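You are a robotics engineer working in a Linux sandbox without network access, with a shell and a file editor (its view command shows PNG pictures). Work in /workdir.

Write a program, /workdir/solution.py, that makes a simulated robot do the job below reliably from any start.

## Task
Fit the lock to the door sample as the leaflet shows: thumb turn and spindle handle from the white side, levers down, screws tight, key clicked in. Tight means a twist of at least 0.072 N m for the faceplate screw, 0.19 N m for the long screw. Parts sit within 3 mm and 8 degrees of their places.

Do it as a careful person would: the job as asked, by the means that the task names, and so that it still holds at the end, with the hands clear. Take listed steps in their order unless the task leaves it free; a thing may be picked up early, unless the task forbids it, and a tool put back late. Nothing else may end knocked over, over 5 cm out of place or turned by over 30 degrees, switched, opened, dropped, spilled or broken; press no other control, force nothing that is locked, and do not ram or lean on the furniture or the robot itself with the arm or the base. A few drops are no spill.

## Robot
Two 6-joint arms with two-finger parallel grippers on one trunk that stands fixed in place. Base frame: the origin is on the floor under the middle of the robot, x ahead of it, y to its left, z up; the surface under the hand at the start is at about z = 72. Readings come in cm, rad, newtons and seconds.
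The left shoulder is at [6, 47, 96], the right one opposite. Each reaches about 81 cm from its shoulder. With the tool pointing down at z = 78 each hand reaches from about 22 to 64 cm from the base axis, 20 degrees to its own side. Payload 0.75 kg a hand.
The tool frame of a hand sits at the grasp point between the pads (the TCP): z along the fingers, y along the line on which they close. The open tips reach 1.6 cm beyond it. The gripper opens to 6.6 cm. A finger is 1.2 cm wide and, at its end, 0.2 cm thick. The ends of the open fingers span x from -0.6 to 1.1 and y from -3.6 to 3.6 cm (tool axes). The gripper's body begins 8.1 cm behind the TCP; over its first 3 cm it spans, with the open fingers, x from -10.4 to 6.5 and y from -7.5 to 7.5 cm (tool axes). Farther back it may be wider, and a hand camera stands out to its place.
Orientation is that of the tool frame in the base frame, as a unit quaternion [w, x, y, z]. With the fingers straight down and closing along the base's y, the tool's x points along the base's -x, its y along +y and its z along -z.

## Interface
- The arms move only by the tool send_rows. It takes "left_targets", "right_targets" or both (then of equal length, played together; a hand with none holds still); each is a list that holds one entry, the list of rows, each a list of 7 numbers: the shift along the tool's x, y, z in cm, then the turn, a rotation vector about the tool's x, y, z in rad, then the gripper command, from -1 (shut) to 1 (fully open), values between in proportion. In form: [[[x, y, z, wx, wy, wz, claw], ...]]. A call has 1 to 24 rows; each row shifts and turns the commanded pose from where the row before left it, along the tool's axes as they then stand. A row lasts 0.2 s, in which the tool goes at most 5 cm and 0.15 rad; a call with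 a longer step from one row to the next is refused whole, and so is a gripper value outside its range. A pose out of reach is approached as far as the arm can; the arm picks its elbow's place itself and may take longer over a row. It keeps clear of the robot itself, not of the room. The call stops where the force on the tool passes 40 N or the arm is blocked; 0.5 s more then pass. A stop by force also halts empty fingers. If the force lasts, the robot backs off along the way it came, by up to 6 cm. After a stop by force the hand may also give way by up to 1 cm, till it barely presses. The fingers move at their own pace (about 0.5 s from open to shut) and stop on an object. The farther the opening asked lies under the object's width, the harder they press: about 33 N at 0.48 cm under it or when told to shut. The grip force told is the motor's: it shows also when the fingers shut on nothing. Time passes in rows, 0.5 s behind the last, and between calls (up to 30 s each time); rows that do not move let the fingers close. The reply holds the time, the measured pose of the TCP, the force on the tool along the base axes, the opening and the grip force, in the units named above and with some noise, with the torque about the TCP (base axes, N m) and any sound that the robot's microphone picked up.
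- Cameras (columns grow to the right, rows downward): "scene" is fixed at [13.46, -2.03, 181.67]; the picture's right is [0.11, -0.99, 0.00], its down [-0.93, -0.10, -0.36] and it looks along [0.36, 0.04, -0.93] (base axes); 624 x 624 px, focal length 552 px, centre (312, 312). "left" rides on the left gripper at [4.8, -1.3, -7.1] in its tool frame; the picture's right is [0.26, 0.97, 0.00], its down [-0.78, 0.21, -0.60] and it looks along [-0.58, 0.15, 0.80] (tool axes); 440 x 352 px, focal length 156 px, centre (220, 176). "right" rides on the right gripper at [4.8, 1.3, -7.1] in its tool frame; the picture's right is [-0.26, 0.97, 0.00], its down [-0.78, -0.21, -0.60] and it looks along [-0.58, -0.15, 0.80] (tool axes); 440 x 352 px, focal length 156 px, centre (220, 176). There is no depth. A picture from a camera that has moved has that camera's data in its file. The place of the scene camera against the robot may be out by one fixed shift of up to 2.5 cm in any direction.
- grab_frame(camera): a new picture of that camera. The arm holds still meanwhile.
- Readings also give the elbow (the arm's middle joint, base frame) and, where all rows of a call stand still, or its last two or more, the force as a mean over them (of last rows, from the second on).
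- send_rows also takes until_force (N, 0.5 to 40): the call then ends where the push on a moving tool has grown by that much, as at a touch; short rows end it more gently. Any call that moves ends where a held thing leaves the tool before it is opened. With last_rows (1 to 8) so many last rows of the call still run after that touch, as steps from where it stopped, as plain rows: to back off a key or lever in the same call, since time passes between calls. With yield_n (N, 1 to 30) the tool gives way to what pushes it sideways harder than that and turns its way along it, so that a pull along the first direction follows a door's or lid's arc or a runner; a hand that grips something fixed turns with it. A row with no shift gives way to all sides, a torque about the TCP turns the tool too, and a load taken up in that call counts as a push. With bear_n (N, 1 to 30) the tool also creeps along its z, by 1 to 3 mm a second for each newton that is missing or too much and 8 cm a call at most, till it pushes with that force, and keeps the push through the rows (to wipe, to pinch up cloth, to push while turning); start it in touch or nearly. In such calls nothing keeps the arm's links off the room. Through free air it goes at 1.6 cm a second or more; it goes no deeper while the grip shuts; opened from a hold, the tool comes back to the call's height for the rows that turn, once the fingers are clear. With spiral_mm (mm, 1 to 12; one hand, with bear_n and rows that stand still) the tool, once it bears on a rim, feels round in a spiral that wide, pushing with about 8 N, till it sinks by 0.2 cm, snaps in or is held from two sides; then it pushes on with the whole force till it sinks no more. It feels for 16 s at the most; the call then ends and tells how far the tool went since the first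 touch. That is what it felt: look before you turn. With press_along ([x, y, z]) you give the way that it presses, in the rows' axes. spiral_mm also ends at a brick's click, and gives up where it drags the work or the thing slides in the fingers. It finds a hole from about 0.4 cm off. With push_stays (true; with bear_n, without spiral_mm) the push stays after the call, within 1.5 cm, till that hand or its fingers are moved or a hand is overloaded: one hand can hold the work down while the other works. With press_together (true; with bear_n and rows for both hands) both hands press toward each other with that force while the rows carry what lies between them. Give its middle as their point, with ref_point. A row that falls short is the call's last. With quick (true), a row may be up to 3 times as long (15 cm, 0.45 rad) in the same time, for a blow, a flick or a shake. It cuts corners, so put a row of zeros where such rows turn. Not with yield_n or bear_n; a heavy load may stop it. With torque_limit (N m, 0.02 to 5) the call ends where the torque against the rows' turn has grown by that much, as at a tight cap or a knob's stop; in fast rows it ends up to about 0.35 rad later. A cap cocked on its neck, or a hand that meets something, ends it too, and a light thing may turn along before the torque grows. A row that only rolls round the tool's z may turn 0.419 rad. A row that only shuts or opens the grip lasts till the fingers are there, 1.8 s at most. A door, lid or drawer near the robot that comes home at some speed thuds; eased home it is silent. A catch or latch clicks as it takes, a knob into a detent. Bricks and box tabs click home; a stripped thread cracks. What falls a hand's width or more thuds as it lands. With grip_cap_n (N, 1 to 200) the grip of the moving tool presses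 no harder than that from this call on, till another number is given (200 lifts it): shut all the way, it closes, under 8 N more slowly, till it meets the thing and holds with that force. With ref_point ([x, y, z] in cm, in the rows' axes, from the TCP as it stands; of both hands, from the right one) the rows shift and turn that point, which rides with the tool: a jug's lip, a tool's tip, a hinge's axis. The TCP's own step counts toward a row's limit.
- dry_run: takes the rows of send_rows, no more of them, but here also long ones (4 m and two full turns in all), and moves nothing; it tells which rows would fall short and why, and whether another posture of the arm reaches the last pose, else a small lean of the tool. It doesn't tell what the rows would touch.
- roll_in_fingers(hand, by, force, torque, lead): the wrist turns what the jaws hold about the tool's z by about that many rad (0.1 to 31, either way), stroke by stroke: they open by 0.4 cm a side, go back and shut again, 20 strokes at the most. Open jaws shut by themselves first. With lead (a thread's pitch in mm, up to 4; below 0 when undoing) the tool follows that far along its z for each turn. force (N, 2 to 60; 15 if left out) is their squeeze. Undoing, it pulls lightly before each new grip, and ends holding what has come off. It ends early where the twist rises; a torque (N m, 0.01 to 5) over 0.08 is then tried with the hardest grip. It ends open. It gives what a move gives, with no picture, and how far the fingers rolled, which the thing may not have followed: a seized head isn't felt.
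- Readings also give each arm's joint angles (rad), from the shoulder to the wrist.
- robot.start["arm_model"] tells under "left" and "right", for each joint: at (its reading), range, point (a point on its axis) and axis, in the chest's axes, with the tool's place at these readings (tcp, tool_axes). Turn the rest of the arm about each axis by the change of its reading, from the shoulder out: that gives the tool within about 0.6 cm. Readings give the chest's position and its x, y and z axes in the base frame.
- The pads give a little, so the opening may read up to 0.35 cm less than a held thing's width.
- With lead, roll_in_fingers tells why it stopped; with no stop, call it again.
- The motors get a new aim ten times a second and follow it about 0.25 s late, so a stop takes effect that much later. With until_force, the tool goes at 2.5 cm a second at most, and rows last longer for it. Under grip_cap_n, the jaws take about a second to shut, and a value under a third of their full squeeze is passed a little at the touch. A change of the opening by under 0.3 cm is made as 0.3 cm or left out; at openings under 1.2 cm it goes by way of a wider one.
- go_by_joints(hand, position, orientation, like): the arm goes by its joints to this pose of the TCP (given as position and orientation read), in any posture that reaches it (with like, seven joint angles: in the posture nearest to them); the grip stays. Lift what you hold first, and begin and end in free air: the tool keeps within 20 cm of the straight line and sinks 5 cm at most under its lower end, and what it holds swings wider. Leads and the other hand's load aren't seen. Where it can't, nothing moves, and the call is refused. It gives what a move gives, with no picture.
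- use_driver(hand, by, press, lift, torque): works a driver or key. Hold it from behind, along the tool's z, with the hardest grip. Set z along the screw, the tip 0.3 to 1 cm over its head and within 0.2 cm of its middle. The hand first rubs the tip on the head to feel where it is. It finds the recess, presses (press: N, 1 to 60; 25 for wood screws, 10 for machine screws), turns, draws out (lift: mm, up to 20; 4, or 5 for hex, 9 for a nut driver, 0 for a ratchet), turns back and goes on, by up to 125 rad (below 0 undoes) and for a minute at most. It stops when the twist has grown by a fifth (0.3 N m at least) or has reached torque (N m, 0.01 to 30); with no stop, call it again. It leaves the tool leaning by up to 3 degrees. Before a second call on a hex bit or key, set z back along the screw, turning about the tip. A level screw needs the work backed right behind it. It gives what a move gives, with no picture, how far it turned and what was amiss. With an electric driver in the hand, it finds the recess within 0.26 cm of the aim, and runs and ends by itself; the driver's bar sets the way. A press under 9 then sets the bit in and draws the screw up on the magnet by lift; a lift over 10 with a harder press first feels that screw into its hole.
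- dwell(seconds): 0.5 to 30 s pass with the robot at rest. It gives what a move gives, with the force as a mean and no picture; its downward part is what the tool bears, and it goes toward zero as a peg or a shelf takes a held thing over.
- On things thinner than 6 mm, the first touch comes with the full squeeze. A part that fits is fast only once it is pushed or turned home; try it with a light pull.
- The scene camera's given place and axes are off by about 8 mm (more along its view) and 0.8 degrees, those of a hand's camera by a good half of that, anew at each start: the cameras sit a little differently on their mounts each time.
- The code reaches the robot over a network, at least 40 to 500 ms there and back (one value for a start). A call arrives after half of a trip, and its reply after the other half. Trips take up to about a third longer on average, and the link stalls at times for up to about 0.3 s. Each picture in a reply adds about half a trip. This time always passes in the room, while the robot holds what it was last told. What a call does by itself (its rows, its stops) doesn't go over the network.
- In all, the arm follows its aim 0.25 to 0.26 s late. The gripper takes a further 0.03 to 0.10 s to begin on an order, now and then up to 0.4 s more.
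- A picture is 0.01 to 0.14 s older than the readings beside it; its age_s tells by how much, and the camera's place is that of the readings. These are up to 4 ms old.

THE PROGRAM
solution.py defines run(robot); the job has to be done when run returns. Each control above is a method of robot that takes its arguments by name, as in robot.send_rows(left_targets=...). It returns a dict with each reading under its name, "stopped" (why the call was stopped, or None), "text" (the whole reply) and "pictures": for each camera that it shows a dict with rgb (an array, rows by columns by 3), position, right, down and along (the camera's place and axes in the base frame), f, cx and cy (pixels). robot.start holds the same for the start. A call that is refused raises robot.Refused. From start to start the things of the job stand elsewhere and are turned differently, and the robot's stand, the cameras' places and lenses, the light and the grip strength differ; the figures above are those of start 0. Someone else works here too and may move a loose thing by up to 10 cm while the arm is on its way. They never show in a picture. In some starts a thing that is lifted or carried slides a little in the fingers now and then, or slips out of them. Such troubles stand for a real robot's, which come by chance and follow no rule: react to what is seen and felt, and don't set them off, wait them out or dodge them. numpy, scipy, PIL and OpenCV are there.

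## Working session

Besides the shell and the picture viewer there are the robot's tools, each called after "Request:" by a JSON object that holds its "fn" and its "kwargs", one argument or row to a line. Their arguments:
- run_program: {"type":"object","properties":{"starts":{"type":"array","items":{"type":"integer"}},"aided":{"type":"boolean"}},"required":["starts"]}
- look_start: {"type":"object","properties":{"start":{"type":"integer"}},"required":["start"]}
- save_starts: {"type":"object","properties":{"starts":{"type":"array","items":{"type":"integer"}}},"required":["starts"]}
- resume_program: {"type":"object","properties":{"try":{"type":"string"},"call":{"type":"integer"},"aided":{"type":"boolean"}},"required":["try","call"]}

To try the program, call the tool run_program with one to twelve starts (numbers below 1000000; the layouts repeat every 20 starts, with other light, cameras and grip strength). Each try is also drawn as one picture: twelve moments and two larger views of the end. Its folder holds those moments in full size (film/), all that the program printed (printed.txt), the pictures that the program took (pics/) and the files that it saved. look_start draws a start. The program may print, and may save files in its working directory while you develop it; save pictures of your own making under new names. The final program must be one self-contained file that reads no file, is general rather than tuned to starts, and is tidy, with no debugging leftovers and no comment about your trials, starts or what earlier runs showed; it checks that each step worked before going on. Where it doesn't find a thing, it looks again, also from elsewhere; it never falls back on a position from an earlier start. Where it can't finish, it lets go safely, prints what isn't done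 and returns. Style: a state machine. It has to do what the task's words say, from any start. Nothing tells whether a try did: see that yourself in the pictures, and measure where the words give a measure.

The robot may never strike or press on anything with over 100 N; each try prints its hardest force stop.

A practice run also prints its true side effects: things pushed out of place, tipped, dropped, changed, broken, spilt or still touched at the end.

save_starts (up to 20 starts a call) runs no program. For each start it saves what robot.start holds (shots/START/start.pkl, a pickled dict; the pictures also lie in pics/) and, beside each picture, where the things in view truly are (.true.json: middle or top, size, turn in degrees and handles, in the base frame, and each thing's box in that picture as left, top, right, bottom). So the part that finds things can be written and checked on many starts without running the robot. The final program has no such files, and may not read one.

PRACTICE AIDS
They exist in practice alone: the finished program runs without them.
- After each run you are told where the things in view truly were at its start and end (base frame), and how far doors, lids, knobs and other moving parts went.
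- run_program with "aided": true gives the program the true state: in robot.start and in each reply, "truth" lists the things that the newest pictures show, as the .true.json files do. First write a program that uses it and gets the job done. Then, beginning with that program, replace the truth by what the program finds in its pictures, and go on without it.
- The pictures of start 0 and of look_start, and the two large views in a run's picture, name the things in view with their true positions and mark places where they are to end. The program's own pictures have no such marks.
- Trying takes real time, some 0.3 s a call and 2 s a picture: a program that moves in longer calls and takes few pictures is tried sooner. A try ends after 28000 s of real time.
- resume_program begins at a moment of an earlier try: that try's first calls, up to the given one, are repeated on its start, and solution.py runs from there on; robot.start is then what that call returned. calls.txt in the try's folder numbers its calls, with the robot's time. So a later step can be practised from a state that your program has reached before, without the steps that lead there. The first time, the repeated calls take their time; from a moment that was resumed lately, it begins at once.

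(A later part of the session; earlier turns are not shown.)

```bash
cd /workdir && cat src/55_kinematics* src/58_arm* src/60_grasps*
```

```text
# ----------------------------------------------------------------------------
# Kinematics of one arm, for whole arrays of postures at once.
# ----------------------------------------------------------------------------

UPPER_ARM, FOREARM, HAND = np.array([6.0, 0.0, 30.0]), 30.0, 19.98
TOOL_AXES = np.array([[0, 0, 1.0], [0, 1, 0], [-1, 0, 0]])
LOWEST = np.array([-2.9, -1.6, 0.36, -2.95, -1.74, -2.95])
HIGHEST = np.array([2.9, 1.15, 2.75, 2.95, 1.9, 2.95])


def spin(axis, angles):
    """Rotations about one of the three axes."""
    result = np.zeros(np.shape(angles) + (3, 3))
    i, j = (axis + 1) % 3, (axis + 2) % 3
    result[..., axis, axis] = 1
    result[..., i, i] = result[..., j, j] = np.cos(angles)
    result[..., j, i] = np.sin(angles)
    result[..., i, j] = -result[..., j, i]
    return result


def chain(sense, joints):
    """Tool pose against the shoulder, and each joint's axis and pivot. The left arm's sense is -1."""
    waist, shoulder, elbow, roll, pitch, twist = np.moveaxis(np.asarray(joints, float), -1, 0)
    base = spin(2, sense * waist)
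    upper = base @ spin(1, shoulder)
    fore = upper @ spin(1, elbow - np.pi / 2) @ spin(0, sense * roll)
    hand = fore @ spin(1, pitch) @ spin(0, sense * twist)
    bend = upper @ UPPER_ARM
    wrist = bend + FOREARM * fore[..., 0]
    tool = np.zeros(base.shape[:-2] + (4, 4))
    tool[..., :3, :3], tool[..., :3, 3], tool[..., 3, 3] = hand @ TOOL_AXES, wrist + HAND * hand[..., 0], 1
    pivots = np.stack([0 * bend, 0 * bend, bend, wrist, wrist, wrist], -2)
    return tool, np.stack([sense * base[..., 2], base[..., 1], base[..., 1],
                           sense * fore[..., 0], fore[..., 1], sense * hand[..., 0]], -2), pivots


def jacobian(sense, joints):
    tool, directions, pivots = chain(sense, joints)
    return np.vstack([np.cross(directions, tool[:3, 3] - pivots).T, directions.T])


def postures(sense, tool):
    """The two sets of joint angles, wrist bent either way, for tool poses; NaN where out of reach."""
    x, y, z = np.moveaxis(tool[..., :3, 3] - HAND * tool[..., :3, 2], -1, 0)
    upper, lean = np.linalg.norm(UPPER_ARM), np.arctan2(UPPER_ARM[0], UPPER_ARM[2])
    cosine = (x * x + y * y + z * z - upper ** 2 - FOREARM ** 2) / (2 * upper * FOREARM)
    bend = np.arccos(np.where(np.abs(cosine) <= 1, cosine, np.nan))
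    rise = np.arctan2(z, np.hypot(x, y)) + np.arctan2(FOREARM * np.sin(bend), upper + FOREARM * np.cos(bend))
    waist, shoulder, elbow = np.arctan2(y, x), np.pi / 2 - lean - rise, bend + lean
    wrist = np.swapaxes(spin(2, waist) @ spin(1, shoulder + elbow - np.pi / 2), -1, -2) @ tool[..., :3, :3] @ TOOL_AXES.T
    return np.array([np.stack([sense * waist, shoulder, elbow,
                               sense * np.arctan2(way * wrist[..., 1, 0], -way * wrist[..., 2, 0]),
                               way * np.arccos(np.clip(wrist[..., 0, 0], -1, 1)),
                               sense * np.arctan2(way * wrist[..., 0, 1], way * wrist[..., 0, 2])], -1)
                     for way in (1, -1)])


def leeway(joints):
    """How far the joints are from their nearest limit; below zero beyond it or out of reach."""
    return np.nan_to_num(np.minimum(joints - LOWEST, HIGHEST - joints).min(-1), nan=-1.0)


def ease(joints):
    """A merit for postures that are far from the limits, the straight wrist and a twisted forearm."""
    return (8 * np.minimum(leeway(joints), 0.35) + 4 * np.minimum(np.abs(joints[..., 4]), 0.4)
            - 0.15 * np.abs(joints[..., 3]) - 0.1 * np.abs(joints[..., 5]))


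def gaps(centres, radii, solids):
    """The least gap between sets of balls and the solids."""
    sets = centres.reshape(-1, *centres.shape[-2:]).astype(np.float32)
    result = np.full(len(sets), np.inf)
    if solids:
        frames = np.array([solid[0] for solid in solids], np.float32)
        halves = np.array([solid[1] for solid in solids], np.float32).T[..., None]
        across = frames[:, :3, :3].transpose(2, 0, 1)
        middles = (across * frames[:, :3, 3]).sum(2, keepdims=True)
        count = 1500 // sets.shape[1] + 1
        for first in range(0, len(sets), count):
            batch = sets[first:first + count]
            beyond = np.abs(across @ batch.reshape(-1, 3).T - middles) - halves
            distance = np.sqrt((np.maximum(beyond, 0) ** 2).sum(0)) + np.minimum(beyond.max(0), 0)
            result[first:first + count] = (distance.min(0).reshape(batch.shape[:2]) - radii).min(1)
    return result.reshape(centres.shape[:-2])


# ----------------------------------------------------------------------------
# One arm: its calibration, its ways through free air and its closed-loop moves.
# ----------------------------------------------------------------------------

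class Trouble(Exception):
    """A step did not go as planned."""


class Links(Frame):
    """The chain from shoulder to tool; its error is each joint's offset from its reading."""

    def __init__(self, scene, base, sense):
        super().__init__(scene, base, np.eye(4), np.eye(6) * (1.8 * DEG) ** 2)
        self.sense, self.readings, self.offsets = sense, np.zeros(6), np.zeros(6)

    def own_effect(self):
        return jacobian(self.sense, self.readings + self.offsets)

    def correct(self, step):
        self.offsets = self.offsets + step
        self.local = chain(self.sense, self.readings + self.offsets)[0]


class Friction:
    """Learns by how much each joint's aim must lead it: sag + way * drag."""
    SCATTER = np.array([0.9, 1.5, 2.2, 3, 2.5, 4]) * 1e-3
    SAG_DOUBT, DRAG_DOUBT = np.array([1, 7, 6, 8, 6, 5]) * 1e-3, np.array([0.6, 2.5, 1.2, 1, 1, 1]) * 1e-3

    def __init__(self):
        self.sag = np.array([0, -13, -3, 0, 0, 0]) * 1e-3
        self.usual = np.array([2.3, 14.5, 7, 2.5, 3, 2]) * 1e-3
        self.drag, self.covariance = self.usual, np.zeros((6, 2, 2))
        self.forget(1.0)

    def forget(self, share):
        self.drag = self.drag + share * (self.usual - self.drag)
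        self.covariance *= 1 - share
        self.covariance[:, 0, 0] += share * self.SAG_DOUBT ** 2
        self.covariance[:, 1, 1] += share * self.DRAG_DOUBT ** 2

    def lead(self, ways):
        return self.sag + ways * self.drag

    def learn(self, lags, moved, ways):
        """A joint that moved shows its lead; one that stuck shows only that it needs more."""
        short = np.clip(1.5e-3 - moved * ways, 0, 2.5e-3)
        pattern = np.column_stack([np.ones(6), ways]) * (ways != 0)[:, None]
        cross = np.einsum("jab,jb->ja", self.covariance, pattern)
        sigma = np.sqrt((cross * pattern).sum(1) + self.SCATTER ** 2)
        excess = np.clip((ways * (lags - self.lead(ways)) - short) / sigma, -3, 3)
        beyond = np.sqrt(2 / np.pi) / erfcx(excess / np.sqrt(2))
        surprise, told = np.where(short > 0, [beyond, beyond * (beyond - excess)], [excess, np.ones(6)])
        gain = cross / sigma[:, None]
        self.sag = self.sag + gain[:, 0] * surprise * ways
        self.drag = np.clip(self.drag + gain[:, 1] * surprise * ways, 0.3 * self.usual, 1.6 * self.usual)
        self.covariance -= told[:, None, None] * gain[:, :, None] * gain[:, None]


class Arm:
    STIFFNESS = np.array([43, 265, 227, 30, 100, 10.0])    # N m / rad
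    LEVERS = np.array([60, 55, 40, 14, 22, 10.0])          # about how far the hand goes per rad
    SLACK = doubt(0.07, 0.15, lever=(0, 0, 10))            # what the calibration cannot explain
    SUBSETS = [np.flatnonzero(mask >> np.arange(6) & 1) for mask in range(64)]
    FIXTURES = [(pose((-1, 0, 41)), np.array([18.5, 70, 41.5]), False)]

    def __init__(self, robot, scene, name):
        self.robot, self.scene, self.name = robot, scene, name
        self.sense = -1 if name == "left" else 1
        self.shoulder = pose((6, -47 * self.sense, 96))
        self.base = Frame(scene, None, self.shoulder, doubt(0.4, 0.5))
        self.links = Links(scene, self.base, self.sense)
        self.tool = Frame(scene, self.links, np.eye(4), self.SLACK)
        self.friction, self.claw, self.load, self.backing = Friction(), 1.0, None, None
        self.read(robot.start)
        self.command, self.aim, self.target = self.measured, self.joints, self.joints
        self.ways = np.zeros(6)
        data = robot.start["pictures"][name]
        view = pose(data["position"], axes(data["along"], data["right"]))
        self.camera = Frame(scene, self.tool, inverse(self.measured) @ view, doubt(0.4, 0.4))
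        self.lens = data
        scene.arms.append(self)

    @property
    def other(self):
        return next(arm for arm in self.scene.arms if arm is not self)

    @property
    def joints(self):
        return self.links.readings

    @property
    def holds(self):
        return self.opening > max(self.load.taken["width"] - 0.6, 0.08)

    # Readings

    def read(self, reply):
        w, x, y, z = reply[self.name + "_orientation"]
        self.measured = pose(reply[self.name + "_position"], Rotation.from_quat([x, y, z, w]).as_matrix())
        self.opening = reply[self.name + "_grip_width"]
        self.force = np.array(reply.get(self.name + "_mean force", reply[self.name + "_contact_force"]))
        self.torque = np.array(reply[self.name + "_ft_torque"])
        joints = np.delete(reply[self.name + "_joint angles"], 2)
        trust = np.repeat([0.12, 0.7], 3)
        miss = trust * difference(self.measured, self.shoulder @ chain(self.sense, joints)[0])
        effect = trust[:, None] * jacobian(self.sense, joints)
        joints = joints + np.linalg.solve(effect.T @ effect + np.eye(6), effect.T @ miss)
        way = np.abs(joints - self.joints).sum()
        self.links.readings = joints
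        self.links.correct(0)
        if way > 0.004:
            self.fade(np.exp(-way / 0.8))
            self.friction.forget(min(0.3 * way + way ** 2, 1.0))

    def fade(self, kept):
        """What was learnt of the slack holds only near the posture where it was seen."""
        slot, covariance = self.tool.slot, self.scene.covariance
        covariance[slot] *= kept
        covariance[:, slot] *= kept
        covariance[slot, slot] += (1 - kept ** 2) * self.SLACK
        self.tool.local = between(np.eye(4), self.tool.local, kept)

    def call(self, method, **arguments):
        reply = method(**arguments)
        for arm in self.scene.arms:
            arm.read(reply)
        return self.listen(reply)

    def listen(self, reply):
        for sound in re.findall(r"\b(click|snap|pop)", reply["text"]):
            self.scene.clicks += sound != "pop"
            if sound != "click":
                self.scene.snapped = sound == "snap"
        return reply

    def look(self):
        return self.masked(self.listen(self.robot.grab_frame(camera=self.name))["pictures"][self.name])

    def masked(self, data):
        picture = Picture(data, self.camera.pose)
        for side in (-1, 1):
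            picture.cover(place(self.tool.pose, finger_hull(self.opening, side)), 2)
        return picture

    # Postures

    def solve(self, tools):
        """Both sets of joint readings at which the tool truly has these poses."""
        return postures(self.sense, inverse(self.base.pose) @ tools @ inverse(self.tool.local)) - self.links.offsets

    def nearest(self, tool, joints):
        options = self.solve(tool)
        options[:, 3::2] = (options[:, 3::2] - joints[3::2] + np.pi) % (2 * np.pi) + joints[3::2] - np.pi
        return options[np.argmin(np.nan_to_num(np.abs(options - joints).sum(1)))]

    def balls(self, joints, opening=None, laden=True):
        """Centres and radii of balls that fill out the arm and its load."""
        tool, _, pivots = chain(self.sense, joints + self.links.offsets)
        shares = np.linspace(0, 1, 6)[:, None]
        centres = [hands(tool, self.opening if opening is None else opening),
                   pivots[..., 2:3, :] * (1 - shares) + pivots[..., 3:4, :] * shares]
        radii = [HAND_RADII, np.full(6, 4.0)]
        if laden and self.load is not None:
            balls = self.load.shape.balls(self.load.local)
            centres.append(place(tool, balls[:, :3]))
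            radii.append(balls[:, 3])
        return place(self.base.pose, np.concatenate(centres, -2)), np.concatenate(radii)

    def solids(self):
        centres, radii = self.balls(self.joints, laden=False)
        return [(pose(centre, self.tool.pose[:3, :3]), np.full(3, 0.75 * radius), False)
                for centre, radius in zip(centres, radii)]

    def span(self, point):
        return np.linalg.norm(flat(point - self.shoulder[:3, 3]), axis=-1)

    def clearance(self, joints, without=(), opening=None, laden=True, alone=False, coming=()):
        """The least gap that the arm leaves in each posture to the bench, the things and the other arm,
        also in the postures that this is coming to."""
        centres, radii = self.balls(joints, opening, laden)
        gap = np.minimum(gaps(centres, radii, self.scene.solids([self.load, *without]) + self.FIXTURES),
                         (centres[..., 2] - radii).min(-1) - self.scene.floor)
        if alone:
            return gap
        for posture in (self.other.joints, *coming):
            others, their_radii = self.other.balls(posture, laden=False)
            apart = (cdist(centres.reshape(-1, 3), others) - their_radii).min(1).reshape(centres.shape[:-1])
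            gap = np.minimum(gap, (apart - radii).min(-1) - 0.5)
        return gap

    def route(self, goal, tilt=180, margin=2.5):
        """Postures that lead to a goal through free air, with the load tilted by no more than asked."""
        start = self.joints
        ends = np.array([start, goal])
        allowed = np.minimum(self.clearance(ends) - 0.3, margin)
        if leeway(goal) < -0.1 or allowed[1] < -1:
            raise Trouble(f"something is in the {self.name} arm's way")
        up = chain(self.sense, start)[0][2, :3]

        def clear(joints):
            away = np.abs((joints[:, None] - ends) * self.LEVERS).sum(2)
            upright = chain(self.sense, joints)[0][:, 2, :3] @ up >= np.cos(min(tilt, 180) * DEG) - 1e-9
            return upright & (self.clearance(joints) > np.minimum((allowed + 0.08 * away).min(1), margin))

        def free(a, b):
            return clear(np.linspace(a, b, int(np.abs((b - a) * self.LEVERS).sum() / 2.5) + 3)).all()

        if free(start, goal):
            return [goal]
        samples = start + np.clip(RANDOM.uniform(-0.3, 1.3, (500, 1)), 0, 1) * (goal - start)
        samples += RANDOM.uniform(0, 1, (500, 1)) * (RANDOM.normal(size=(500, 6)) * [0.3, 0.3, 0.4, 0.4, 0.4, 0.4]
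                                                  + [0, -0.6, 0.1, 0, 0.2, 0])
        samples = samples[leeway(samples) > 0]
        nodes = np.vstack([ends, samples[clear(samples)][:120]])
        lengths, checked = cdist(nodes * self.LEVERS, nodes * self.LEVERS) ** 1.2 + 8, set()
        for _ in range(600):
            distances, before = dijkstra(lengths, indices=0, return_predecessors=True)
            if np.isinf(distances[1]):
< truncated lines 308-421 >
...ts - self.give(self.joints), self.joints - before, self.ways)

    def travel(self, goal, pace=4.0, tilt=180):
        for _ in range(4):
            route = self.route(goal, tilt) or self.route(goal, 2 * tilt) or self.route(goal, margin=1.5)
            if route is None:
                break
            self.follow(route, pace)
            if np.abs(self.joints - goal).max() < 0.1:
                return
            self.rest()
        raise Trouble(f"the {self.name} arm finds no free way")

    def track(self, tools):
        """The joint readings along tool poses, going on from the last target."""
        targets = [self.target]
        for tool in tools:
            targets.append(self.nearest(tool, targets[-1]))
            if leeway(targets[-1]) < -0.04:
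                raise Trouble(f"the {self.name} arm cannot reach that far")
        return targets[1:]

    def line(self, goal, pace=1.5, free=True):
        """Moves the tool straight to a pose."""
        start, self.target = self.tool.pose, self.joints
        step = difference(goal, start)
        count = int(max(np.linalg.norm(step[:3]), 25 * np.linalg.norm(step[3:])) / pace) + 1
        self.follow(self.track([between(start, goal, (i + 1) / count) for i in range(count)]), free=free)

    def settle(self, goal, tolerance, tries=10, free=True):
        """Brings the tool to a pose within a covariance, each time by the joints that spoil the least."""
        weight = np.linalg.cholesky(np.linalg.inv(tolerance)).T
        for _ in range(tries):
            miss = weight @ difference(goal, self.tool.pose)
            if np.linalg.norm(miss) < 1:
                return True
            effect = weight @ self.tool.effect()[:, self.links.slot]
            noise = ((effect * Friction.SCATTER) ** 2).sum(0)
            options = []
            for subset in self.SUBSETS[1:]:
                part, step = effect[:, subset], np.zeros(6)
                step[subset] = np.linalg.solve(part.T @ part + 200 * np.eye(len(subset)), part.T @ miss)
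                options.append((((miss - effect @ step) ** 2).sum() + noise[subset].sum(), step))
            step = min(options, key=lambda option: option[0])[1]
            self.target, self.ways = self.joints, np.zeros(6)
            self.follow([self.joints + step], free=free)
        return np.linalg.norm(weight @ difference(goal, self.tool.pose)) < 1

    def lean(self, goal, way, force=np.zeros(3)):
        """Aims the tool at a pose that it nears along a way, to push with a force there.
        On a level way, a joint that has run on too far is led back."""
        before, target = self.track([shifted(goal, -0.1 * way), goal])
        astray = (np.abs(target - self.joints) * self.LEVERS > 0.2) & (abs(way[2]) < 0.5)
        self.target = np.where(astray, self.joints, before)
        self.follow([target], force=force, free=False)

    def haul(self, goal, limit, stride=0.8, force=np.zeros(3)):
        """Moves the tool straight to a pose against a load, by a force up to a limit; returns the way left."""
        way = unit(goal[:3, 3] - self.tool.pose[:3, 3])
        for _ in range(70):
            left = way @ difference(goal, self.tool.pose)[:3]
            if left < 0.15 or force @ way > limit:
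                break
            stop = shifted(goal, -way * max(left - stride, 0))
            self.lean(stop, way, force)
            miss = difference(stop, self.tool.pose)[:3]
            force = force + 1.5 * miss + 1.5 * way * np.clip(miss @ way / min(left, stride), -1, 1)
        return left

    def back_off(self, way=3.5):
        self.line(self.tool.pose @ pose(-way * Z))

    def relax(self, force=np.zeros(3)):
        """Leaves the tool where it is, pushing with no more than a force."""
        self.target, self.ways = self.joints, np.zeros(6)
        self.follow([self.joints], pace=1.5, force=force, free=False)

    def grip(self, opening):
        self.claw = float(np.clip(opening / 3.3 - 1, -1, 1))
        self.send([[0, 0, 0, 0, 0, 0, self.claw]] * 2)
        return self.opening


# ----------------------------------------------------------------------------
# Grasps: which to take, and how to change one by way of the other hand.
# ----------------------------------------------------------------------------

STANDOFF = 3.5
GRASP = np.dtype([("pose", float, (4, 4)), ("width", float), ("opening", float), ("cost", float), ("final", bool)])


def pinches(point, normal, width, costs, depth=1.0, is_round=False, step=10, final=False):
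    """Grasps all round a point, which lies so deep between the fingers. They close along the normal, or
    across it if it is a round bar's axis; `costs` tells for each angle by which they may come askew.
    A final grasp is one with which the part can be put in."""
    skews, angles, sides = (v.ravel() for v in np.meshgrid(list(costs), np.arange(0, 360, step), (1, -1)))
    frame = axes(normal, X if abs(normal[0]) < 0.9 else Y)
    z = (frame @ spin(2, angles * DEG) @ spin(1, -skews * DEG))[..., 0]
    y = sides[:, None] * unit(np.cross(normal, z) if is_round else normal - z * (z @ normal)[:, None])
    grasps = np.zeros(len(z), GRASP)
    grasps["pose"] = np.eye(4)
    grasps["pose"][:, :3, :3] = np.stack([np.cross(y, z), y, z], 2)
    grasps["pose"][:, :3, 3] = point - grasps["pose"][:, :3, :3] @ [FINGERTIP[0], 0, depth]
    grasps["width"], grasps["opening"], grasps["final"] = width, min(1.1 * width + 1.1, 6.6), final
    grasps["cost"] = [costs[skew] for skew in skews]
    return grasps


def askew(most, step, price, base=0.0):
    return {angle: base + price * abs(angle) for angle in range(-most, most + 1, step)}


def leading(point, way, width, depth=1.0):
    """Final grasps that lead a part along a level way: square to it, from above and behind, the camera on top."""
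    grasps = pinches(point, X, width, askew(8, 4, 0.15), depth, step=5, final=True)
    up, along = grasps["pose"][:, 2, 0], grasps["pose"][:, :3, 2]
    pitch = np.arctan2(-along[:, 2], along @ way) / DEG
    grasps["cost"] += 0.05 * np.abs(pitch - 35)
    return grasps[(up > 0) & (pitch > 18) & (pitch < 62)]


class Part(Thing):
    """A thing that the hands can take with these grasps. It is so heavy about its centre, and may lie
    on the bench in these stances."""

    def __init__(self, scene, name, shape, grasps, stances, weight=0.0, centre=(0, 0, 0)):
        super().__init__(scene, name, shape)
        self.stances, self.weight, self.centre, self.taken = stances, weight, centre, None
        grasps = np.concatenate(grasps)
        path = np.stack([grasps["pose"] @ pose(-back * Z) for back in (0, 1, 2, STANDOFF)])
        room = gaps(hands(path, grasps["opening"]), HAND_RADII, shape.solids).min(0)
        grasps["cost"] += 2 * np.maximum(0.5 - room, 0)
        self.grasps = grasps[room > 0.1]

    @property
    def bearer(self):
        return next((arm for arm in self.scene.arms if arm.load is self), None)

    @property
    def held(self):
        """The grasp as it is now, in an array of one."""
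        grasps = np.array([self.taken])
        grasps["pose"] = inverse(self.local)
        grasps["final"] = self.grasps["final"][self.like(grasps[0], 22)].any()
        return grasps

    @contextmanager
    def trying(self, grasp):
        """A grasp with which something fails stays dearer, so that the next attempt differs."""
        alike = self.like(grasp, 15)
        self.grasps["cost"][alike] += 1
        yield
        self.grasps["cost"][alike] -= 1

    def like(self, grasp, angle):
        """Which of the part's grasps lie near to this one."""
        change = inverse(grasp["pose"]) @ self.grasps["pose"]
        return ((np.linalg.norm(change[:, :3, 3], axis=1) < 1.2)
                & (np.trace(change, axis1=1, axis2=2) > 2 + 2 * np.cos(angle * DEG)))


def rate(arm, part, grasps, places, least=0.0, without=()):
    """For each grasp: how well the arm can follow the part through these places and draw back from
    the last, and the postures for that."""
    poses = grasps["pose"]
    joints = arm.solve(np.stack([*(where @ poses for where in places), places[-1] @ poses @ pose(-STANDOFF * Z)], 1))
    valid = (leeway(joints).min(-1) > 0.02) & (np.nan_to_num(np.abs(np.diff(joints, axis=-2))).max((-1, -2)) < 1.2)
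    gap = np.full(valid.shape, -1.0)
    if valid.any():
        openings = grasps["opening"][np.nonzero(valid)[1], None]
        gap[valid] = arm.clearance(joints[valid], [part, *without], openings, laden=False, alone=True).min(-1)
    merit = np.where(gap > least, ease(joints).min(-1) + 2 * np.minimum(gap, 0.5) + 0.5 * np.minimum(gap, 2), -np.inf)
    return merit.max(0) - grasps["cost"], joints[merit.argmax(0), np.arange(len(grasps))]


def best_of(merits, count):
    order = np.argsort(-merits)[:count]
    return order[np.isfinite(merits[order])]


def concord(these, those):
    """For each pair of grasps, how well two hands can be at a part by them at once, both shut and open."""
    angle = np.arccos(np.clip(these["pose"][:, :3, 2] @ those["pose"][:, :3, 2].T, -1, 1)) / DEG
    room = np.where(angle > 85, 2.5, 0)
    for jaws in ("width", "opening"):
        others = hands(those["pose"], those[jaws])
        for row, hand in zip(room, hands(these["pose"], these[jaws])):
            apart = row > 0.5
            distances = (cdist(others[apart].reshape(-1, 3), hand) - HAND_RADII).min(1)
            row[apart] = np.minimum((distances.reshape(-1, len(HAND_RADII)) - HAND_RADII).min(1), row[apart])
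    return np.where(room > 0.5, room + 2 * np.minimum(room, 1) - 0.02 * np.abs(angle - 120), -np.inf)


def meeting(part, giver, held, grasp):
    """Postures in which one hand shows the part and the other stands before it, if it can be with
    both cameras looking down and a heavy part upright; and their merit."""
    count, taker = 5000, giver.other
    places = np.tile(np.eye(4), (count, 1, 1))
    places[:, :3, :3] = Rotation.from_quat(RANDOM.normal(size=(count, 4))).as_matrix()
    middles = RANDOM.uniform((37, -12, 94), (48, 12, 110), (count, 3))
    places[:, :3, 3] = middles - places[:, :3, :3] @ (held["pose"][:3, 3] + grasp["pose"][:3, 3]) / 2
    merit, choices = -0.04 * (middles[:, 2] - 94) + 8 * (part.weight > 2) * (places[:, 2, 2] - 1), []
    for arm, tools in ((giver, places[:, None] @ held["pose"]),
                       (taker, places[:, None] @ grasp["pose"] @ [np.eye(4), pose(-STANDOFF * Z)])):
        joints = arm.solve(tools)
        merits = np.where(leeway(joints).min(-1) > 0.08, ease(joints).min(-1), -np.inf)
        choices.append(joints[merits.argmax(0), np.arange(count)])
        merit += merits.max(0) + 3 * np.minimum(-(tools[:, 0] @ arm.camera.local)[:, 2, 2], 0.75)
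    for i in best_of(merit, 40):
        showing, taking = choices[0][i, 0], choices[1][i]
        (first, radii), (second, _) = (giver.balls(showing, held["opening"], False),
                                       taker.balls(taking[0], grasp["opening"], False))
        balls = part.shape.balls(places[i])
        if min(giver.clearance(showing, [part], laden=False, alone=True),
               taker.clearance(taking, [part], laden=False, alone=True).min(),
               gaps(balls[:, :3], balls[:, 3], part.scene.solids([part]))) > 2.5 \
                and (cdist(first, second) - radii - radii[:, None]).min() > 0.6:
            return merit[i], showing, taking[1]
    return -np.inf, None, None


def relay(part, bearer, starts, start_merits, arm, end_merits):
    """The best row of grasps, hand after hand, from one of the starts to a good one of the arm."""
    first, last = best_of(start_merits, 80), best_of(end_merits, 20)
    if not len(first) or not len(last):
        return None
    starts, ends = starts[first], part.grasps[last]
    if bearer is not arm:
        merit = start_merits[first, None] + concord(starts, ends) + end_merits[last]
        rows = [(merit.flat[k], [starts[k // len(ends)], ends[k % len(ends)]]) for k in best_of(merit.ravel(), 10)]
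    else:
        before = start_merits[first, None] + concord(starts, part.grasps)
        after = end_merits[last, None] + concord(ends, part.grasps)
        merit = before.max(0) + after.max(0) - part.grasps["cost"]
        rows = [(merit[k], [starts[before[:, k].argmax()], part.grasps[k], ends[after[:, k].argmax()]])
                for k in best_of(merit, 40)[::2]]
    arms = [bearer, bearer.other]
    merits = np.array([merit + sum(meeting(part, *step)[0] for step in zip(arms, row, row[1:])) for merit, row in rows])
    return next((rows[k][1] for k in best_of(merits, 1)), None)


class Course:
    """The straight way by which a part goes home. Seats and way are in the frame of the parent;
    the part's tip comes to the hole when it is `entry` short of its seat."""

    def __init__(self, part, parent, seats, way, tip, entry, hover=2.5, snaps=False):
        self.part, self.parent, self.seats, self.seat, self.snaps = part, parent, seats, seats[0], snaps
        self.along, self.tip, self.entry, self.hover = way, np.array(tip, float), entry, entry + hover
        self.trim = np.zeros(6)

    @property
    def way(self):
        return self.parent.pose[:3, :3] @ self.along

    @property
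    def frame(self):
        return axes(self.way, X)

    def place(self, short, seat=None):
        return self.parent.pose @ pose(-short * self.along) @ (self.seat if seat is None else seat)

    def tool(self, short, aside=(0, 0)):
        return shifted(self.place(short) @ inverse(self.part.local), self.frame[:, :2] @ aside)

    def miss(self):
        """Where the tip is against its seat: across the way in two directions, and along it."""
        return (place(self.part.pose, self.tip) - place(self.place(0), self.tip)) @ self.frame

    @property
    def short(self):
        return -self.miss()[2]

    @property
    def astray(self):
        return np.linalg.norm(self.miss()[:2])

    @property
    def engaged(self):
        """Whether the tip is in the hole."""
        return self.part.known and self.astray < 0.7 and -1.5 < self.short < self.entry - 0.3

    def is_home(self, near):
        """Whether the part has snapped in, if it is one that does, or else lies so near to its seat."""
        return self.part.scene.snapped and self.short < 0.8 if self.snaps else self.short < near

    def rate(self, arm, grasps, least=0.0):
        """For each grasp the merit of the best seat, that seat's number, and the posture before it."""
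        final = grasps["final"]
        merits, joints = np.full((len(self.seats), len(grasps)), -np.inf), np.zeros((len(self.seats), len(grasps), 5, 6))
        for i, seat in enumerate(self.seats):
            places = [self.place(short, seat) for short in (self.hover, self.entry, self.entry / 2, 0)]
            merits[i, final], joints[i, final] = rate(arm, self.part, grasps[final], places, least)
        best = merits.argmax(0)
        return merits.max(0), best, joints[best, np.arange(len(grasps)), 0]
```

```bash
cd /workdir && sed -n 215,340p src/58_arm.py
```

```text
        samples = samples[leeway(samples) > 0]
        nodes = np.vstack([ends, samples[clear(samples)][:120]])
        lengths, checked = cdist(nodes * self.LEVERS, nodes * self.LEVERS) ** 1.2 + 8, set()
        for _ in range(600):
            distances, before = dijkstra(lengths, indices=0, return_predecessors=True)
            if np.isinf(distances[1]):
                break
            path = [1]
            while path[0]:
                path.insert(0, before[path[0]])
            for a, b in zip(path, path[1:]):
                if (a, b) not in checked and not free(nodes[a], nodes[b]):
                    lengths[a, b] = lengths[b, a] = 0
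                    break
                checked.add((a, b))
            else:
                return list(nodes[path[1:]])
        return None

    def vantage(self, points, direction, distance, coming=()):
        """A posture from which the camera sees the points from about that direction and distance."""
        count, middle = 3000, np.mean(points, 0)
        picture = self.masked(self.lens)
        wander = np.linspace(0, 1, count)[:, None]
        views = unit(unit(direction) + 0.45 * wander * RANDOM.normal(size=(count, 3)))
        ranges = distance * (1 + wander * RANDOM.uniform(size=(count, 1)))
        sides = unit(np.cross(views, RANDOM.normal(size=(count, 3))))
        cameras = np.tile(np.eye(4), (count, 1, 1))
        aside = spin(1, RANDOM.normal(size=count) * 0.2) @ spin(0, RANDOM.uniform(-0.65, -0.2, count))
        cameras[:, :3, :3] = np.stack([sides, np.cross(views, sides), views], 2) @ aside
        cameras[:, :3, 3] = middle - views * ranges
        local = (points - cameras[:, None, :3, 3]) @ cameras[:, :3, :3]
        pixels = picture.centre + picture.f * local[..., :2] / np.maximum(local[..., 2:], 0.1)
        shown = np.mean([picture.shows(pixels + [0, shift], 15) for shift in (0, 15)], (0, 2))
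        joints = self.solve(cameras @ inverse(self.camera.local))
        cost = (8 * (1 - shown) + 3 * np.linalg.norm(views - unit(direction), axis=1) + 2 * ranges[:, 0] / distance
                + 0.008 * np.abs((joints - self.joints) * self.LEVERS).sum(-1) + 0.15 * np.abs(joints[..., 3]))
        cost[(leeway(joints) < 0.03) | (np.abs(joints[..., 4]) < 0.2)] = np.inf
        cost, joints, free = cost.ravel(), joints.reshape(-1, 6), []
        order = np.argsort(cost)[:np.isfinite(cost).sum()]
        while len(order) and len(free) < 25:
            free += list(order[:200][self.clearance(joints[order[:200]], coming=coming) > 2.2][:25])
            order = order[200:]
        if not free:
            raise Trouble(f"the {self.name} arm finds no place to look from")
        solids = self.other.solids()
        return joints[min(free, key=lambda i: cost[i] + 8 * hidden(cameras[i % count, :3, 3], points, solids).mean())]

    # Moves

    def rows_to(self, aims, pace):
        """Rows that lead the aim through these joint angles, easing off at both ends unless the arm drags far behind."""
        path, marks = np.array([self.aim, *aims]), [0.0]
        for start, end in zip(path, path[1:]):
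            tools = chain(self.sense, np.linspace(start, end, 5))[0]
            motion = np.array([difference(b, a) for a, b in zip(tools, tools[1:])])
            marks.append(marks[-1] + max(4 * np.linalg.norm(motion[:, :3], axis=1).max(), 1e-3,
                                         4 * np.linalg.norm(motion[:, 3:], axis=1).max() / 0.03,
                                         np.abs(end - start).max() / 0.035))
        stops, lag = [0.0], np.abs((self.aim - self.joints) * self.LEVERS).max()
        while stops[-1] < marks[-1]:
            done, left = stops[-1], marks[-1] - stops[-1]
            eased = max(min(0.5 + 0.7 * done, 0.15 + 0.55 * left), lag - 4.5)
            stops.append(min(done + min(pace, eased), marks[-1]))
        stops = sorted({*stops[1:], *np.array(marks[1:])[np.diff(marks) > 2 * pace]})
        aims = np.column_stack([np.interp(stops, marks, angles) for angles in path.T])
        rows = []
        for tool in self.shoulder @ chain(self.sense, aims)[0]:
            change = inverse(self.command) @ tool
            shift, twist = change[:3, 3].round(2), turn_vector(change[:3, :3]).round(4)
            self.command = self.command @ pose(shift, turn(twist))
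            rows.append([*shift.tolist(), *twist.tolist(), self.claw])
        self.aim = path[-1]
        return rows

    def send(self, rows):
        for first in range(0, len(rows), 24):
            reply = self.call(self.robot.send_rows, **{self.name + "_targets": [rows[first:first + 24]]})
            if reply["stopped"] or "out of reach" in reply["text"]:
                self.rest()
                if reply["stopped"]:
                    raise Trouble(reply["stopped"])
                return

    def rest(self):
        """Sets the aim to where the arm is; so it is known again after a move that was cut short."""
        self.target, self.ways = self.joints, np.zeros(6)
        self.aim = self.joints + self.friction.sag + self.give(self.joints)
        self.command = self.shoulder @ chain(self.sense, self.aim)[0]
        x, y, z, w = Rotation.from_matrix(self.command[:3, :3]).as_quat().tolist()
        goal = dict(hand=self.name, position=self.command[:3, 3].tolist(), orientation=[w, x, y, z],
                    like=np.insert(self.aim, 2, 0).tolist())
        try:
            self.call(self.robot.go_by_joints, **goal)
        except self.robot.Refused:
            self.other.relax()
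            self.call(self.robot.go_by_joints, **goal)

    def give(self, joints, force=np.zeros(3)):
        """How far the soft joints yield when the tool bears its load and pushes with a force."""
        effect = jacobian(self.sense, joints)
        torques = force @ effect[:3]
        if self.load is not None:
            lever = chain(self.sense, joints)[0][:3, :3] @ place(self.load.local, self.load.centre)
            torques = torques + self.load.weight * (carry(lever) @ effect)[2]
        return torques / 100 / self.STIFFNESS

    def follow(self, targets, pace=4.0, force=np.zeros(3), free=True):
        """Leads the joints through these readings, the tool pushing with a force."""
        before, aims = self.joints, []
        for target in targets:
            step = target - self.target
            self.ways = np.where(np.abs(step) > 0.004 * np.abs(step).max(), np.sign(step), self.ways)
            is_long = np.abs(step * self.LEVERS).sum() > 5
            for stop in ([target - 0.98 * step, target] if is_long else [target]):
                aims.append(stop + self.friction.lead(self.ways) + self.give(stop, force))
            self.target = target
        self.send(self.rows_to(aims, pace))
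        if free:
            self.friction.learn(self.aim - self.joints - self.give(self.joints), self.joints - before, self.ways)

    def travel(self, goal, pace=4.0, tilt=180):
        for _ in range(4):
            route = self.route(goal, tilt) or self.route(goal, 2 * tilt) or self.route(goal, margin=1.5)
            if route is None:
                break
```

```bash
cd /workdir && cat src/70_bench.py src/75_hands.py
```

```text
# ----------------------------------------------------------------------------
# The things on the bench, and how they are found.
# ----------------------------------------------------------------------------

HAND_DOWN = np.array([0.3, 0.3, 1.3, 0, 1.5, 0.3])
LOOKOUTS = np.array([(33, 20, 0.05, 0.4), (36, 39, 0.05, 0.1), (54, 36, 0.2, 0.1),      # x, y, lean, turn inward
                     (52, 21, 0.22, 0.1), (43, 27, 0.15, 0.1)])


def lying(where, shift, angle):
    """Doubt about a thing that stands on the bench, in its own axes."""
    return doubt([shift, shift, 0.03], [0.1, 0.1, angle], where[:3, :3].T)


def spun(where, count=18):
    return [where @ pose(rotation=turn(Z * 2 * np.pi * i / count)) for i in range(count)]


def tipped(height, axis, *angles):
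    return [pose(height * Z, turn(axis * angle * DEG)) for angle in angles]


def upright(where):
    """The pose on the bench under a pose, with its heading."""
    return pose(flat(where[:3, 3]) + BENCH * Z, turn(Z * heading(where)))


class Bench:
    def __init__(self, robot):
        self.robot, self.scene, self.pictures = robot, Scene(), []
        scene = self.scene
        self.left, self.right = Arm(robot, scene, "left"), Arm(robot, scene, "right")

        grasps = [pinches((x, 0, DOOR_TOP - 1.6), Y, 3.94, {0: 0}) for x in (-10, -6, -3, 0, 3)]
        self.door = Part(scene, "door sample", door_shape(), grasps, [])

        grasps = [pinches((-0.385, 0, 1.15), X, 3.53, askew(16, 8, 0.2), 0.9, step=5, final=True)]
        self.lock = Part(scene, "lock", lock_shape(), grasps, tipped(1.1, X, -86.4, 86.4), 4.0, (0, 0, -3))

        grasps = [leading((0, 4.8, 0), -Y, 3.1), pinches((0, 4.8, 0), X, 3.1, askew(36, 12, 0.15, 1)),
                  *(pinches((-0.84, y, 0), X, 3.2, askew(42, 14, 0.1, 0.5), 0.8, step=15) for y in (-1.9, 1.7))]
        self.cylinder = Part(scene, "cylinder", cylinder_shape(), grasps, tipped(1.0, Y, -14, 194), 1.0)

        grasps = [leading((0, -1.8, 0), Y, 2.55), pinches((0, -1.8, 0), X, 2.55, askew(24, 12, 0.15, 0.5)),
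                  pinches((0, -1.8, 0), X, 2.55, askew(24, 24, 0.15, 3), 1.35),
                  pinches((0, -0.15, 0), Y, 5.4, {0: 2}, 0.6), pinches((0, -0.15, 0), Y, 5.4, {-9: 3.5, 9: 3.5}, 0.2),
                  *(pinches((0, y, 0), Z, 0.22, {0: 0.5}, 1.1, step=15) for y in (0.9, 1.6))]
        self.key = Part(scene, "key", key_shape(), grasps, tipped(0.38, Y, 0))

        tilts = {0: 0.5, -10: 0, -16: 0.5, -22: 1}
        grasps = np.concatenate([pinches((0, 0, z), Z, 4.3, tilts, 0.9, True, 9) for z in (13.8, 15.5, 17.5)])
        poses = grasps["pose"]
        grasps["cost"] += 0.2 * poses[:, 2, 3] + 5 * np.abs(poses[:, :2, 1]).min(1)
        grasps["final"] = poses[:, 2, 0] > 0
        self.driver = Part(scene, "driver", driver_shape(), [grasps], spun(*tipped(2.1, Y, 90), 4), 3.0, (0, 0, 15))

        tilts = {0: 2, -15: 1, -30: 0, -38: 0.4, -46: 0.8}
        grasps = pinches((0, 0, -0.1), Z, 0.8, tilts, 1.25, True, 15, final=True)
        grasps["cost"] += 1.5 * (grasps["pose"][:, 2, 0] > 0)
        self.screws = [Part(scene, name, screw_shape(length), [grasps], tipped(0.41, Y, 87)) for name, length, _ in SCREWS]

        grasps = [leading((0, NECK - BEND, -BEND), -Y, 1.65, 1.6),
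                  *(pinches((0, NECK, z), Z, 1.7, askew(30, 15, 0.04, cost + depth), depth, True, 15)
                    for z, cost in ((-2.6, 0), (-5.5, 0.3), (-8.5, 1)) for depth in (0.4, 0.95))]
        stances = tipped(TUBE, Y, -90, 90)
        self.spindle = Part(scene, "spindle handle", handle_shape(True), grasps, stances, 1.5, (0, 2.8, -3.5))
        self.socket = Part(scene, "socket handle", handle_shape(False), grasps, stances, 1.3, (0, 4, -4))

        self.stand = Thing(scene, "screw stand", stand_shape())
        for screw, (_, _, position) in zip(self.screws, SCREWS):
            screw.reset(self.stand, pose(position), doubt(0.02, [0.5, 0.5, 0]))
        self.leaflet = Thing(scene, "leaflet", leaflet_shape())
        self.block = Thing(scene, "tool block", tool_block_shape())
        self.rests = {
            self.lock: (Thing(scene, "holder", block_shape((-5, -3, 0), (5, 3, 4))), 8.3),
            self.cylinder: (Thing(scene, "rest", rest_shape([(-3.5, -3.7), (2.5, 4.3)], [(-2.5, -2.2), (-0.8, 2.2)])), 2.5),
            self.key: (Thing(scene, "rest", rest_shape([(-2, -2.7), (2, 2.3)], [(-0.8, -2.6), (0.8, -0.5)])), 2.4),
            self.driver: (self.block, 0.6)}
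        self.fingers = Thing(scene, "fingers", Shape())
        for arm in scene.arms:
            self.check_camera(arm, robot.start["pictures"][arm.name])

    @property
    def free_arms(self):
        return [arm for arm in self.scene.arms if arm.load is None]

    def check_camera(self, arm, data):
        """The fingers show how the camera sits on the hand."""
        self.fingers.shape = finger_shape(arm.opening)
        self.fingers.reset(arm.tool, np.eye(4), doubt(0.005, 0.02))
        self.scene.sight({arm: Picture(data, arm.camera.pose)}, self.fingers)

    def see(self, arms, *things):
        """Takes a picture with each of the arms; returns those of the things that they show."""
        views = {arm: arm.look() for arm in arms}
        return [thing for thing in things if self.scene.sight(views, thing)]

    @staticmethod
    def watch(arm, points, direction, distance, coming=()):
        arm.travel(arm.vantage(np.asarray(points), direction, distance, coming))

    @staticmethod
    def park(arm):
        arm.travel(arm.nearest(pose((34, -40 * arm.sense, 108), axes(-Z, -X)), HAND_DOWN))

    def survey(self):
        """The free arms take pictures of the whole bench, each time from slightly other places."""
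        self.pictures = []
        for arm in self.free_arms:
            arm.grip(6.6)
            for x, y, lean, inward in LOOKOUTS + RANDOM.uniform(-1, 1, LOOKOUTS.shape) * (2, 2, 0.02, 0.1):
                rotation = turn(Z * inward * arm.sense) @ axes((lean, 0, -1), -X)
                with suppress(Trouble):
                    arm.travel(arm.nearest(pose((x, -y * arm.sense, 103), rotation), HAND_DOWN))
                    picture = arm.look()
                    if self.door.known and self.scene.sight({arm: picture}, self.door):
                        picture.camera = arm.camera.pose
                    self.pictures.append(picture)
            self.park(arm)

    def note(self, thing, where, shift, angle):
        """Takes a thing to stand at a pose, as measured against the door; and with it what it rests on or bears."""
        anchor = None if thing is self.door else self.door
        thing.reset(anchor, where if anchor is None else inverse(anchor.pose) @ where, lying(where, shift, angle))
        thing.hand_to(None)
        thing.known, thing.play = True, lying(where, 0.4, 1.5) if anchor is None else lying(where, 1, 5)
        if thing in self.rests and where[2, 2] > 0.99 and abs(where[2, 3] - BENCH - self.rests[thing][1]) < 0.2:
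            rest, height = self.rests[thing]
            rest.reset(thing, pose(-height * Z), lying(np.eye(4), 0.1, 1))
            rest.known = True
        elif thing in (self.lock, self.cylinder, *self.screws):
            thing.loosen(doubt(0.1, 4))
        if thing is self.driver:
            thing.loosen(doubt(0, [0.8, 0.8, 0], lever=-4 * Z))
        for screw in self.screws:
            screw.known |= screw.parent is thing

    def guises(self, thing):
        """The ways in which a thing may be met with: shape, stances, and by how many degrees it may be turned."""
        level, swing = pose(rotation=turn(Z * heading(thing.pose))), 30 if thing.known else 60
        if thing is self.stand:
            return [(stand_shape([screw for screw in self.screws if screw.parent is thing]), [shifted(level, 4.5 * Z)], swing)]
        if thing is self.door:
            return [(door_shape(self.lock.parent is thing, self.right.load is not None), [level], 30)]
        if thing is self.leaflet:
            return [(thing.shape, [level], 30)]
        guises = [(thing.shape, thing.stances, 180)]
        if thing in self.rests:
            rest, height = self.rests[thing]
            shape = thing.shape.joined(rest.shape, pose(-height * Z)) if thing is self.driver else thing.shape
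            guises.append((shape, [pose(height * Z)], 180))
        return guises

    def locate(self, thing, anew=True):
        """Finds a thing anywhere on the bench, in new pictures or first, as it stands at the outset, in the last ones."""
        guises, thing.known = self.guises(thing), False
        apart = doubt(1.5, 3) if self.scene.floor > BENCH and thing is self.door else doubt(0.25, 0.7)
        for again in (anew, True):
            if again:
                self.survey()
            where = Search(self.pictures, self.scene.solids(thing.borne)).find(guises if again else guises[-1:], apart)
            if where is not None:
                return self.note(thing, where, 1.5 if thing is self.door else 0.5, 3)
        raise Trouble(f"the {thing.name} is nowhere to be seen")

    def inspect(self, thing, arms):
        """The nearer of the arms has a close look at a thing; tells whether it is there."""
        things = [thing.parent, thing] if thing.parent in (self.stand, self.door) else [thing]
        points = (self.stand if thing.parent is self.stand else thing).outline()
        arm = min(arms, key=lambda arm: arm.span(points.mean(0)))
        toward = unit(flat(points.mean(0) - arm.shoulder[:3, 3]))
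        self.watch(arm, points, toward - (0.5 if points[:, 2].max() > BENCH + 12 else 1.3) * Z,
                   7 + 0.5 * np.ptp(points, axis=0).max())
        return thing in self.see([arm], *things)

    def examine(self, thing, arms):
        """Makes sure where a thing is."""
        if not (thing.known and any(self.inspect(thing, arms) for _ in range(2))):
            if thing.parent is not self.door:
                self.locate(self.stand if thing.parent is self.stand else thing)
            if not self.inspect(thing, arms):
                thing.hand_to(None)
                raise Trouble(f"the {thing.name} is not where it was")

    def confirm(self, part, arms):
        """Makes sure that a part is on the door, from where the arms are or else by a close look of the first."""
        if part not in self.see(arms, self.door, part):
            self.examine(part, arms[:1])

    def gauge_door(self, low=False):
        """The free arms look at the door from their side, which also shows them their own errors."""
        for arm in self.free_arms:
            points = place(self.door.pose, [(x, y, z) for x in (-12, 0, 12) for y in (-2, 2) for z in (12, DOOR_TOP)])
            self.watch(arm, points, (0.1, 0.9 * arm.sense, -0.3) if low else (0.3, 0.6 * arm.sense, -0.7), 20 if low else 24)
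            seen = self.see([arm], self.door)
            self.park(arm)
            if not seen:
                return False
        return True

    def find_door(self):
        if not (self.door.known and self.gauge_door()):
            self.locate(self.door)
            if not self.gauge_door():
                raise Trouble("the door sample is not where it seemed")

    def find_things(self):
        """Tall things come first, as they hide others."""
        self.survey()
        for thing in (self.leaflet, self.driver, self.lock, self.cylinder, self.key, self.spindle, self.socket, self.stand):
            if not thing.known:
                self.locate(thing, anew=False)
        self.scene.floor, self.pictures = BENCH, []
        self.gauge_door(low=True)


# ----------------------------------------------------------------------------
# Taking, handing over and letting go.
# ----------------------------------------------------------------------------

class Handling(Bench):
    course = None       # that of the part that was fetched last

    def clasp(self, arm, part, grasp, standoff):
        """Goes to the standoff, looks, closes in and shuts the fingers on a part."""
        giver, seated = part.bearer, part.parent is self.door
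        with part.trying(grasp):
            arm.grip(grasp["opening"])
            arm.travel(standoff)
            for back in (1.8, 0.0):
                if not self.see([arm] if giver is None else [arm, giver], *[self.door] * seated, part):
                    raise Trouble(f"the {part.name} is not where it was")
                ahead = part.pose @ grasp["pose"] @ pose(-back * Z)
                if np.linalg.norm(difference(ahead @ pose(-1.8 * Z), arm.tool.pose)[:3]) > 2:
                    raise Trouble(f"the {part.name} has moved")
                arm.line(ahead)
            arm.settle(part.pose @ grasp["pose"], doubt(0.12, 1.5), tries=4)
            if not -min(0.5, 0.6 * grasp["width"]) < arm.grip(0) - grasp["width"] < 0.6:
                raise Trouble(f"the fingers missed the {part.name}")

    def brace(self, arm, part, point):
        """Grips a part where it stands, in line with a point, to hold it against the other hand."""
        merits, joints = rate(arm, part, part.grasps, [part.pose])
        merits -= 0.4 * np.linalg.norm(np.cross(place(part.pose, part.grasps["pose"][:, :3, 3]) - point, Y), axis=1)
        for choice in best_of(merits, 60):
            grasp = part.grasps[choice]
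            if arm.clearance(joints[choice], [part], grasp["opening"]).min() > 0.5:
                self.clasp(arm, part, grasp, joints[choice, -1])
                arm.backing = arm.tool.pose
                return
        raise Trouble(f"the {arm.name} hand finds no hold on the {part.name}")

    @staticmethod
    def withdraw(arm):
        """Takes a hand that bears nothing away from what it touches."""
        arm.backing = None
        arm.relax()
        if arm.claw == -1:
            arm.grip(arm.opening + 1.5)
        arm.back_off()

    def take(self, arm, part, grasp, standoff):
        """Takes a part from where it is, be it in the other hand."""
        giver = part.bearer
        self.clasp(arm, part, grasp, standoff)
        if part in self.rests and self.rests[part][0].parent is part:
            self.rests[part][0].hand_to(None)
        part.hand_to(arm.tool)
        arm.load, hand = part, inverse(part.local)
        lever = -place(hand, FINGERTIP)
        part.loosen(doubt([0.06, 0.12, 0.06], 3, hand[:3, :3], lever))
        part.play = doubt([0.3, 0.05, 0.3], [6, 8, 6], hand[:3, :3], lever)
        given, part.taken = part.taken, grasp.copy()
        if giver is not None:
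            giver.load = None
            giver.grip(given["opening"])
            giver.back_off()

    def check_hold(self, arm, eyes=(), marks=()):
        """Sees where the marks are, and how the load lies in the hand now."""
        part = arm.load
        seen = self.see([arm, *eyes], *marks, part) if arm.holds else []
        if part not in seen:
            raise Trouble(f"the {part.name} has slipped")
        if marks and marks[0] not in seen:
            raise Trouble(f"the {marks[0].name} is not where it was")

    def regain(self, arm):
        """Looks for the load in the fingers, however it has swung there; tells whether it is found."""
        part, eye, options = arm.load, arm.other, []
        with suppress(Trouble):
            self.watch(eye, part.outline(), unit(part.pose[:3, 3] - eye.shoulder[:3, 3]) - 0.4 * Z, 18)
        views, local = {arm: arm.look(), eye: eye.look()}, part.local
        for angle in range(-90, 91, 15):
            part.reset(arm.tool, pose(FINGERTIP, turn(Y * angle * DEG)) @ pose(-FINGERTIP) @ local, 3 * part.play)
            fit = self.scene.fit(views, part)[0]
            options.append((fit.support * fit.extent / (fit.extent + 5) - 0.001 * abs(angle), part.local))
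        part.local = max(options, key=lambda option: option[0])[1]
        part.taken["width"] = arm.opening
        return self.scene.sight(views, part)

    @staticmethod
    def let_go(arm, parent=None):
        part = arm.load
        arm.relax()
        part.hand_to(parent)
        part.play, arm.load = None, None
        arm.grip(part.taken["opening"])
        arm.back_off()

    def lay_down(self, arm):
        """Lays the load on a free spot of the bench, as low as it can be brought."""
        part, count = arm.load, 3000
        tools, balls = np.tile(np.eye(4), (count, 1, 1)), part.shape.balls(part.local)
        tools[:, :3, :3] = Rotation.from_quat(RANDOM.normal(size=(count, 4))).as_matrix()
        tools[:, 2, 3] = BENCH + 0.1 - (place(tools, balls[:, :3])[..., 2] - balls[:, 3]).min(1)
        tools[:, :2, 3] = RANDOM.uniform((44, 15), (62, 42), (count, 2)) * [1, -arm.sense]
        joints = arm.solve(np.stack([pose(4 * Z) @ tools, tools, tools @ pose(-STANDOFF * Z)], 1))
        merits = np.where(leeway(joints).min(-1) > 0.1, -place(tools, balls[:, :3])[..., 2].mean(1), -np.inf)
        for choice in best_of(merits.ravel(), 400):
            tool, way = tools[choice % count], joints[divmod(choice, count)]
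            if gaps(place(tool, balls[:, :3]), balls[:, 3], self.scene.solids([part])) > 3 \
                    and arm.clearance(way, opening=part.taken["opening"], laden=False).min() > 0.2:
                arm.travel(way[0], pace=3)
                arm.line(tool, free=False)
                self.let_go(arm)
                part.known = False
                return
        raise Trouble(f"there is no room to lay the {part.name} down")

    @staticmethod
    def first_grasp(part, arm, end_merits, lift):
        """How to take a part up: if it can be with a grasp that suits its end, else with one that leads there."""
        places = [shifted(part.pose, lift * Z), part.pose]
        for least in (0, -0.4):
            rated = {hand: rate(hand, part, part.grasps, places, least) for hand in (arm, arm.other)}
            for choice in best_of(rated[arm][0] + end_merits, 1):
                return arm, part, part.grasps[choice], rated[arm][1][choice, -1]
            for hand in (arm.other, arm) if lift else ():
                row = relay(part, hand, part.grasps, rated[hand][0], arm, end_merits)
                if row is not None:
                    return hand, part, row[0], rated[hand][1][part.grasps == row[0]][0, -1]
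        raise Trouble(f"the hands find no way to take the {part.name}")

    def pick(self, part, arm, end_merits, lift):
        self.take(*self.first_grasp(part, arm, end_merits, lift))
        hand = part.bearer
        hand.line(shifted(hand.tool.pose, lift * Z), free=False)
        self.check_hold(hand)

    def hand_over(self, part, arm, end_merits):
        giver = part.bearer
        row = relay(part, giver, part.held, np.zeros(1), arm, end_merits)
        _, showing, standoff = meeting(part, giver, *row[:2]) if row else (0, None, None)
        self.park(giver.other)
        if showing is None:
            self.lay_down(giver)
            raise Trouble(f"the hands find no way to turn the {part.name} round")
        giver.travel(showing, pace=3)
        self.take(giver.other, part, row[1], standoff)
        self.check_hold(giver.other, [giver])

    def fetch(self, arm, course, lift, tilt=180):
        """Gets the part into the arm's hand and, unless it is in its hole already, brings it before that."""
        part, self.course = course.part, course
        if part.bearer is None:
            self.examine(part, [arm] if course.engaged else self.free_arms)
        end_merits = course.rate(arm, part.grasps)[0]
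        if part.bearer is None:
            self.pick(part, arm, end_merits, 0 if course.engaged else lift)
        for _ in range(5):
            merit, seat, posture = course.rate(arm, part.held, least=-0.2)
            course.seat = course.seats[seat[0]]
            if course.engaged:
                course.seat = min(course.seats, key=lambda seat: np.linalg.norm(difference(course.place(0, seat), part.pose)))
                return
            if part.bearer is arm and np.isfinite(merit[0]):
                self.park(arm.other)
                arm.travel(posture[0], pace=3, tilt=tilt)
                return
            self.hand_over(part, arm, end_merits)
        raise Trouble(f"the {part.name} does not come to lie right in the hand")
```

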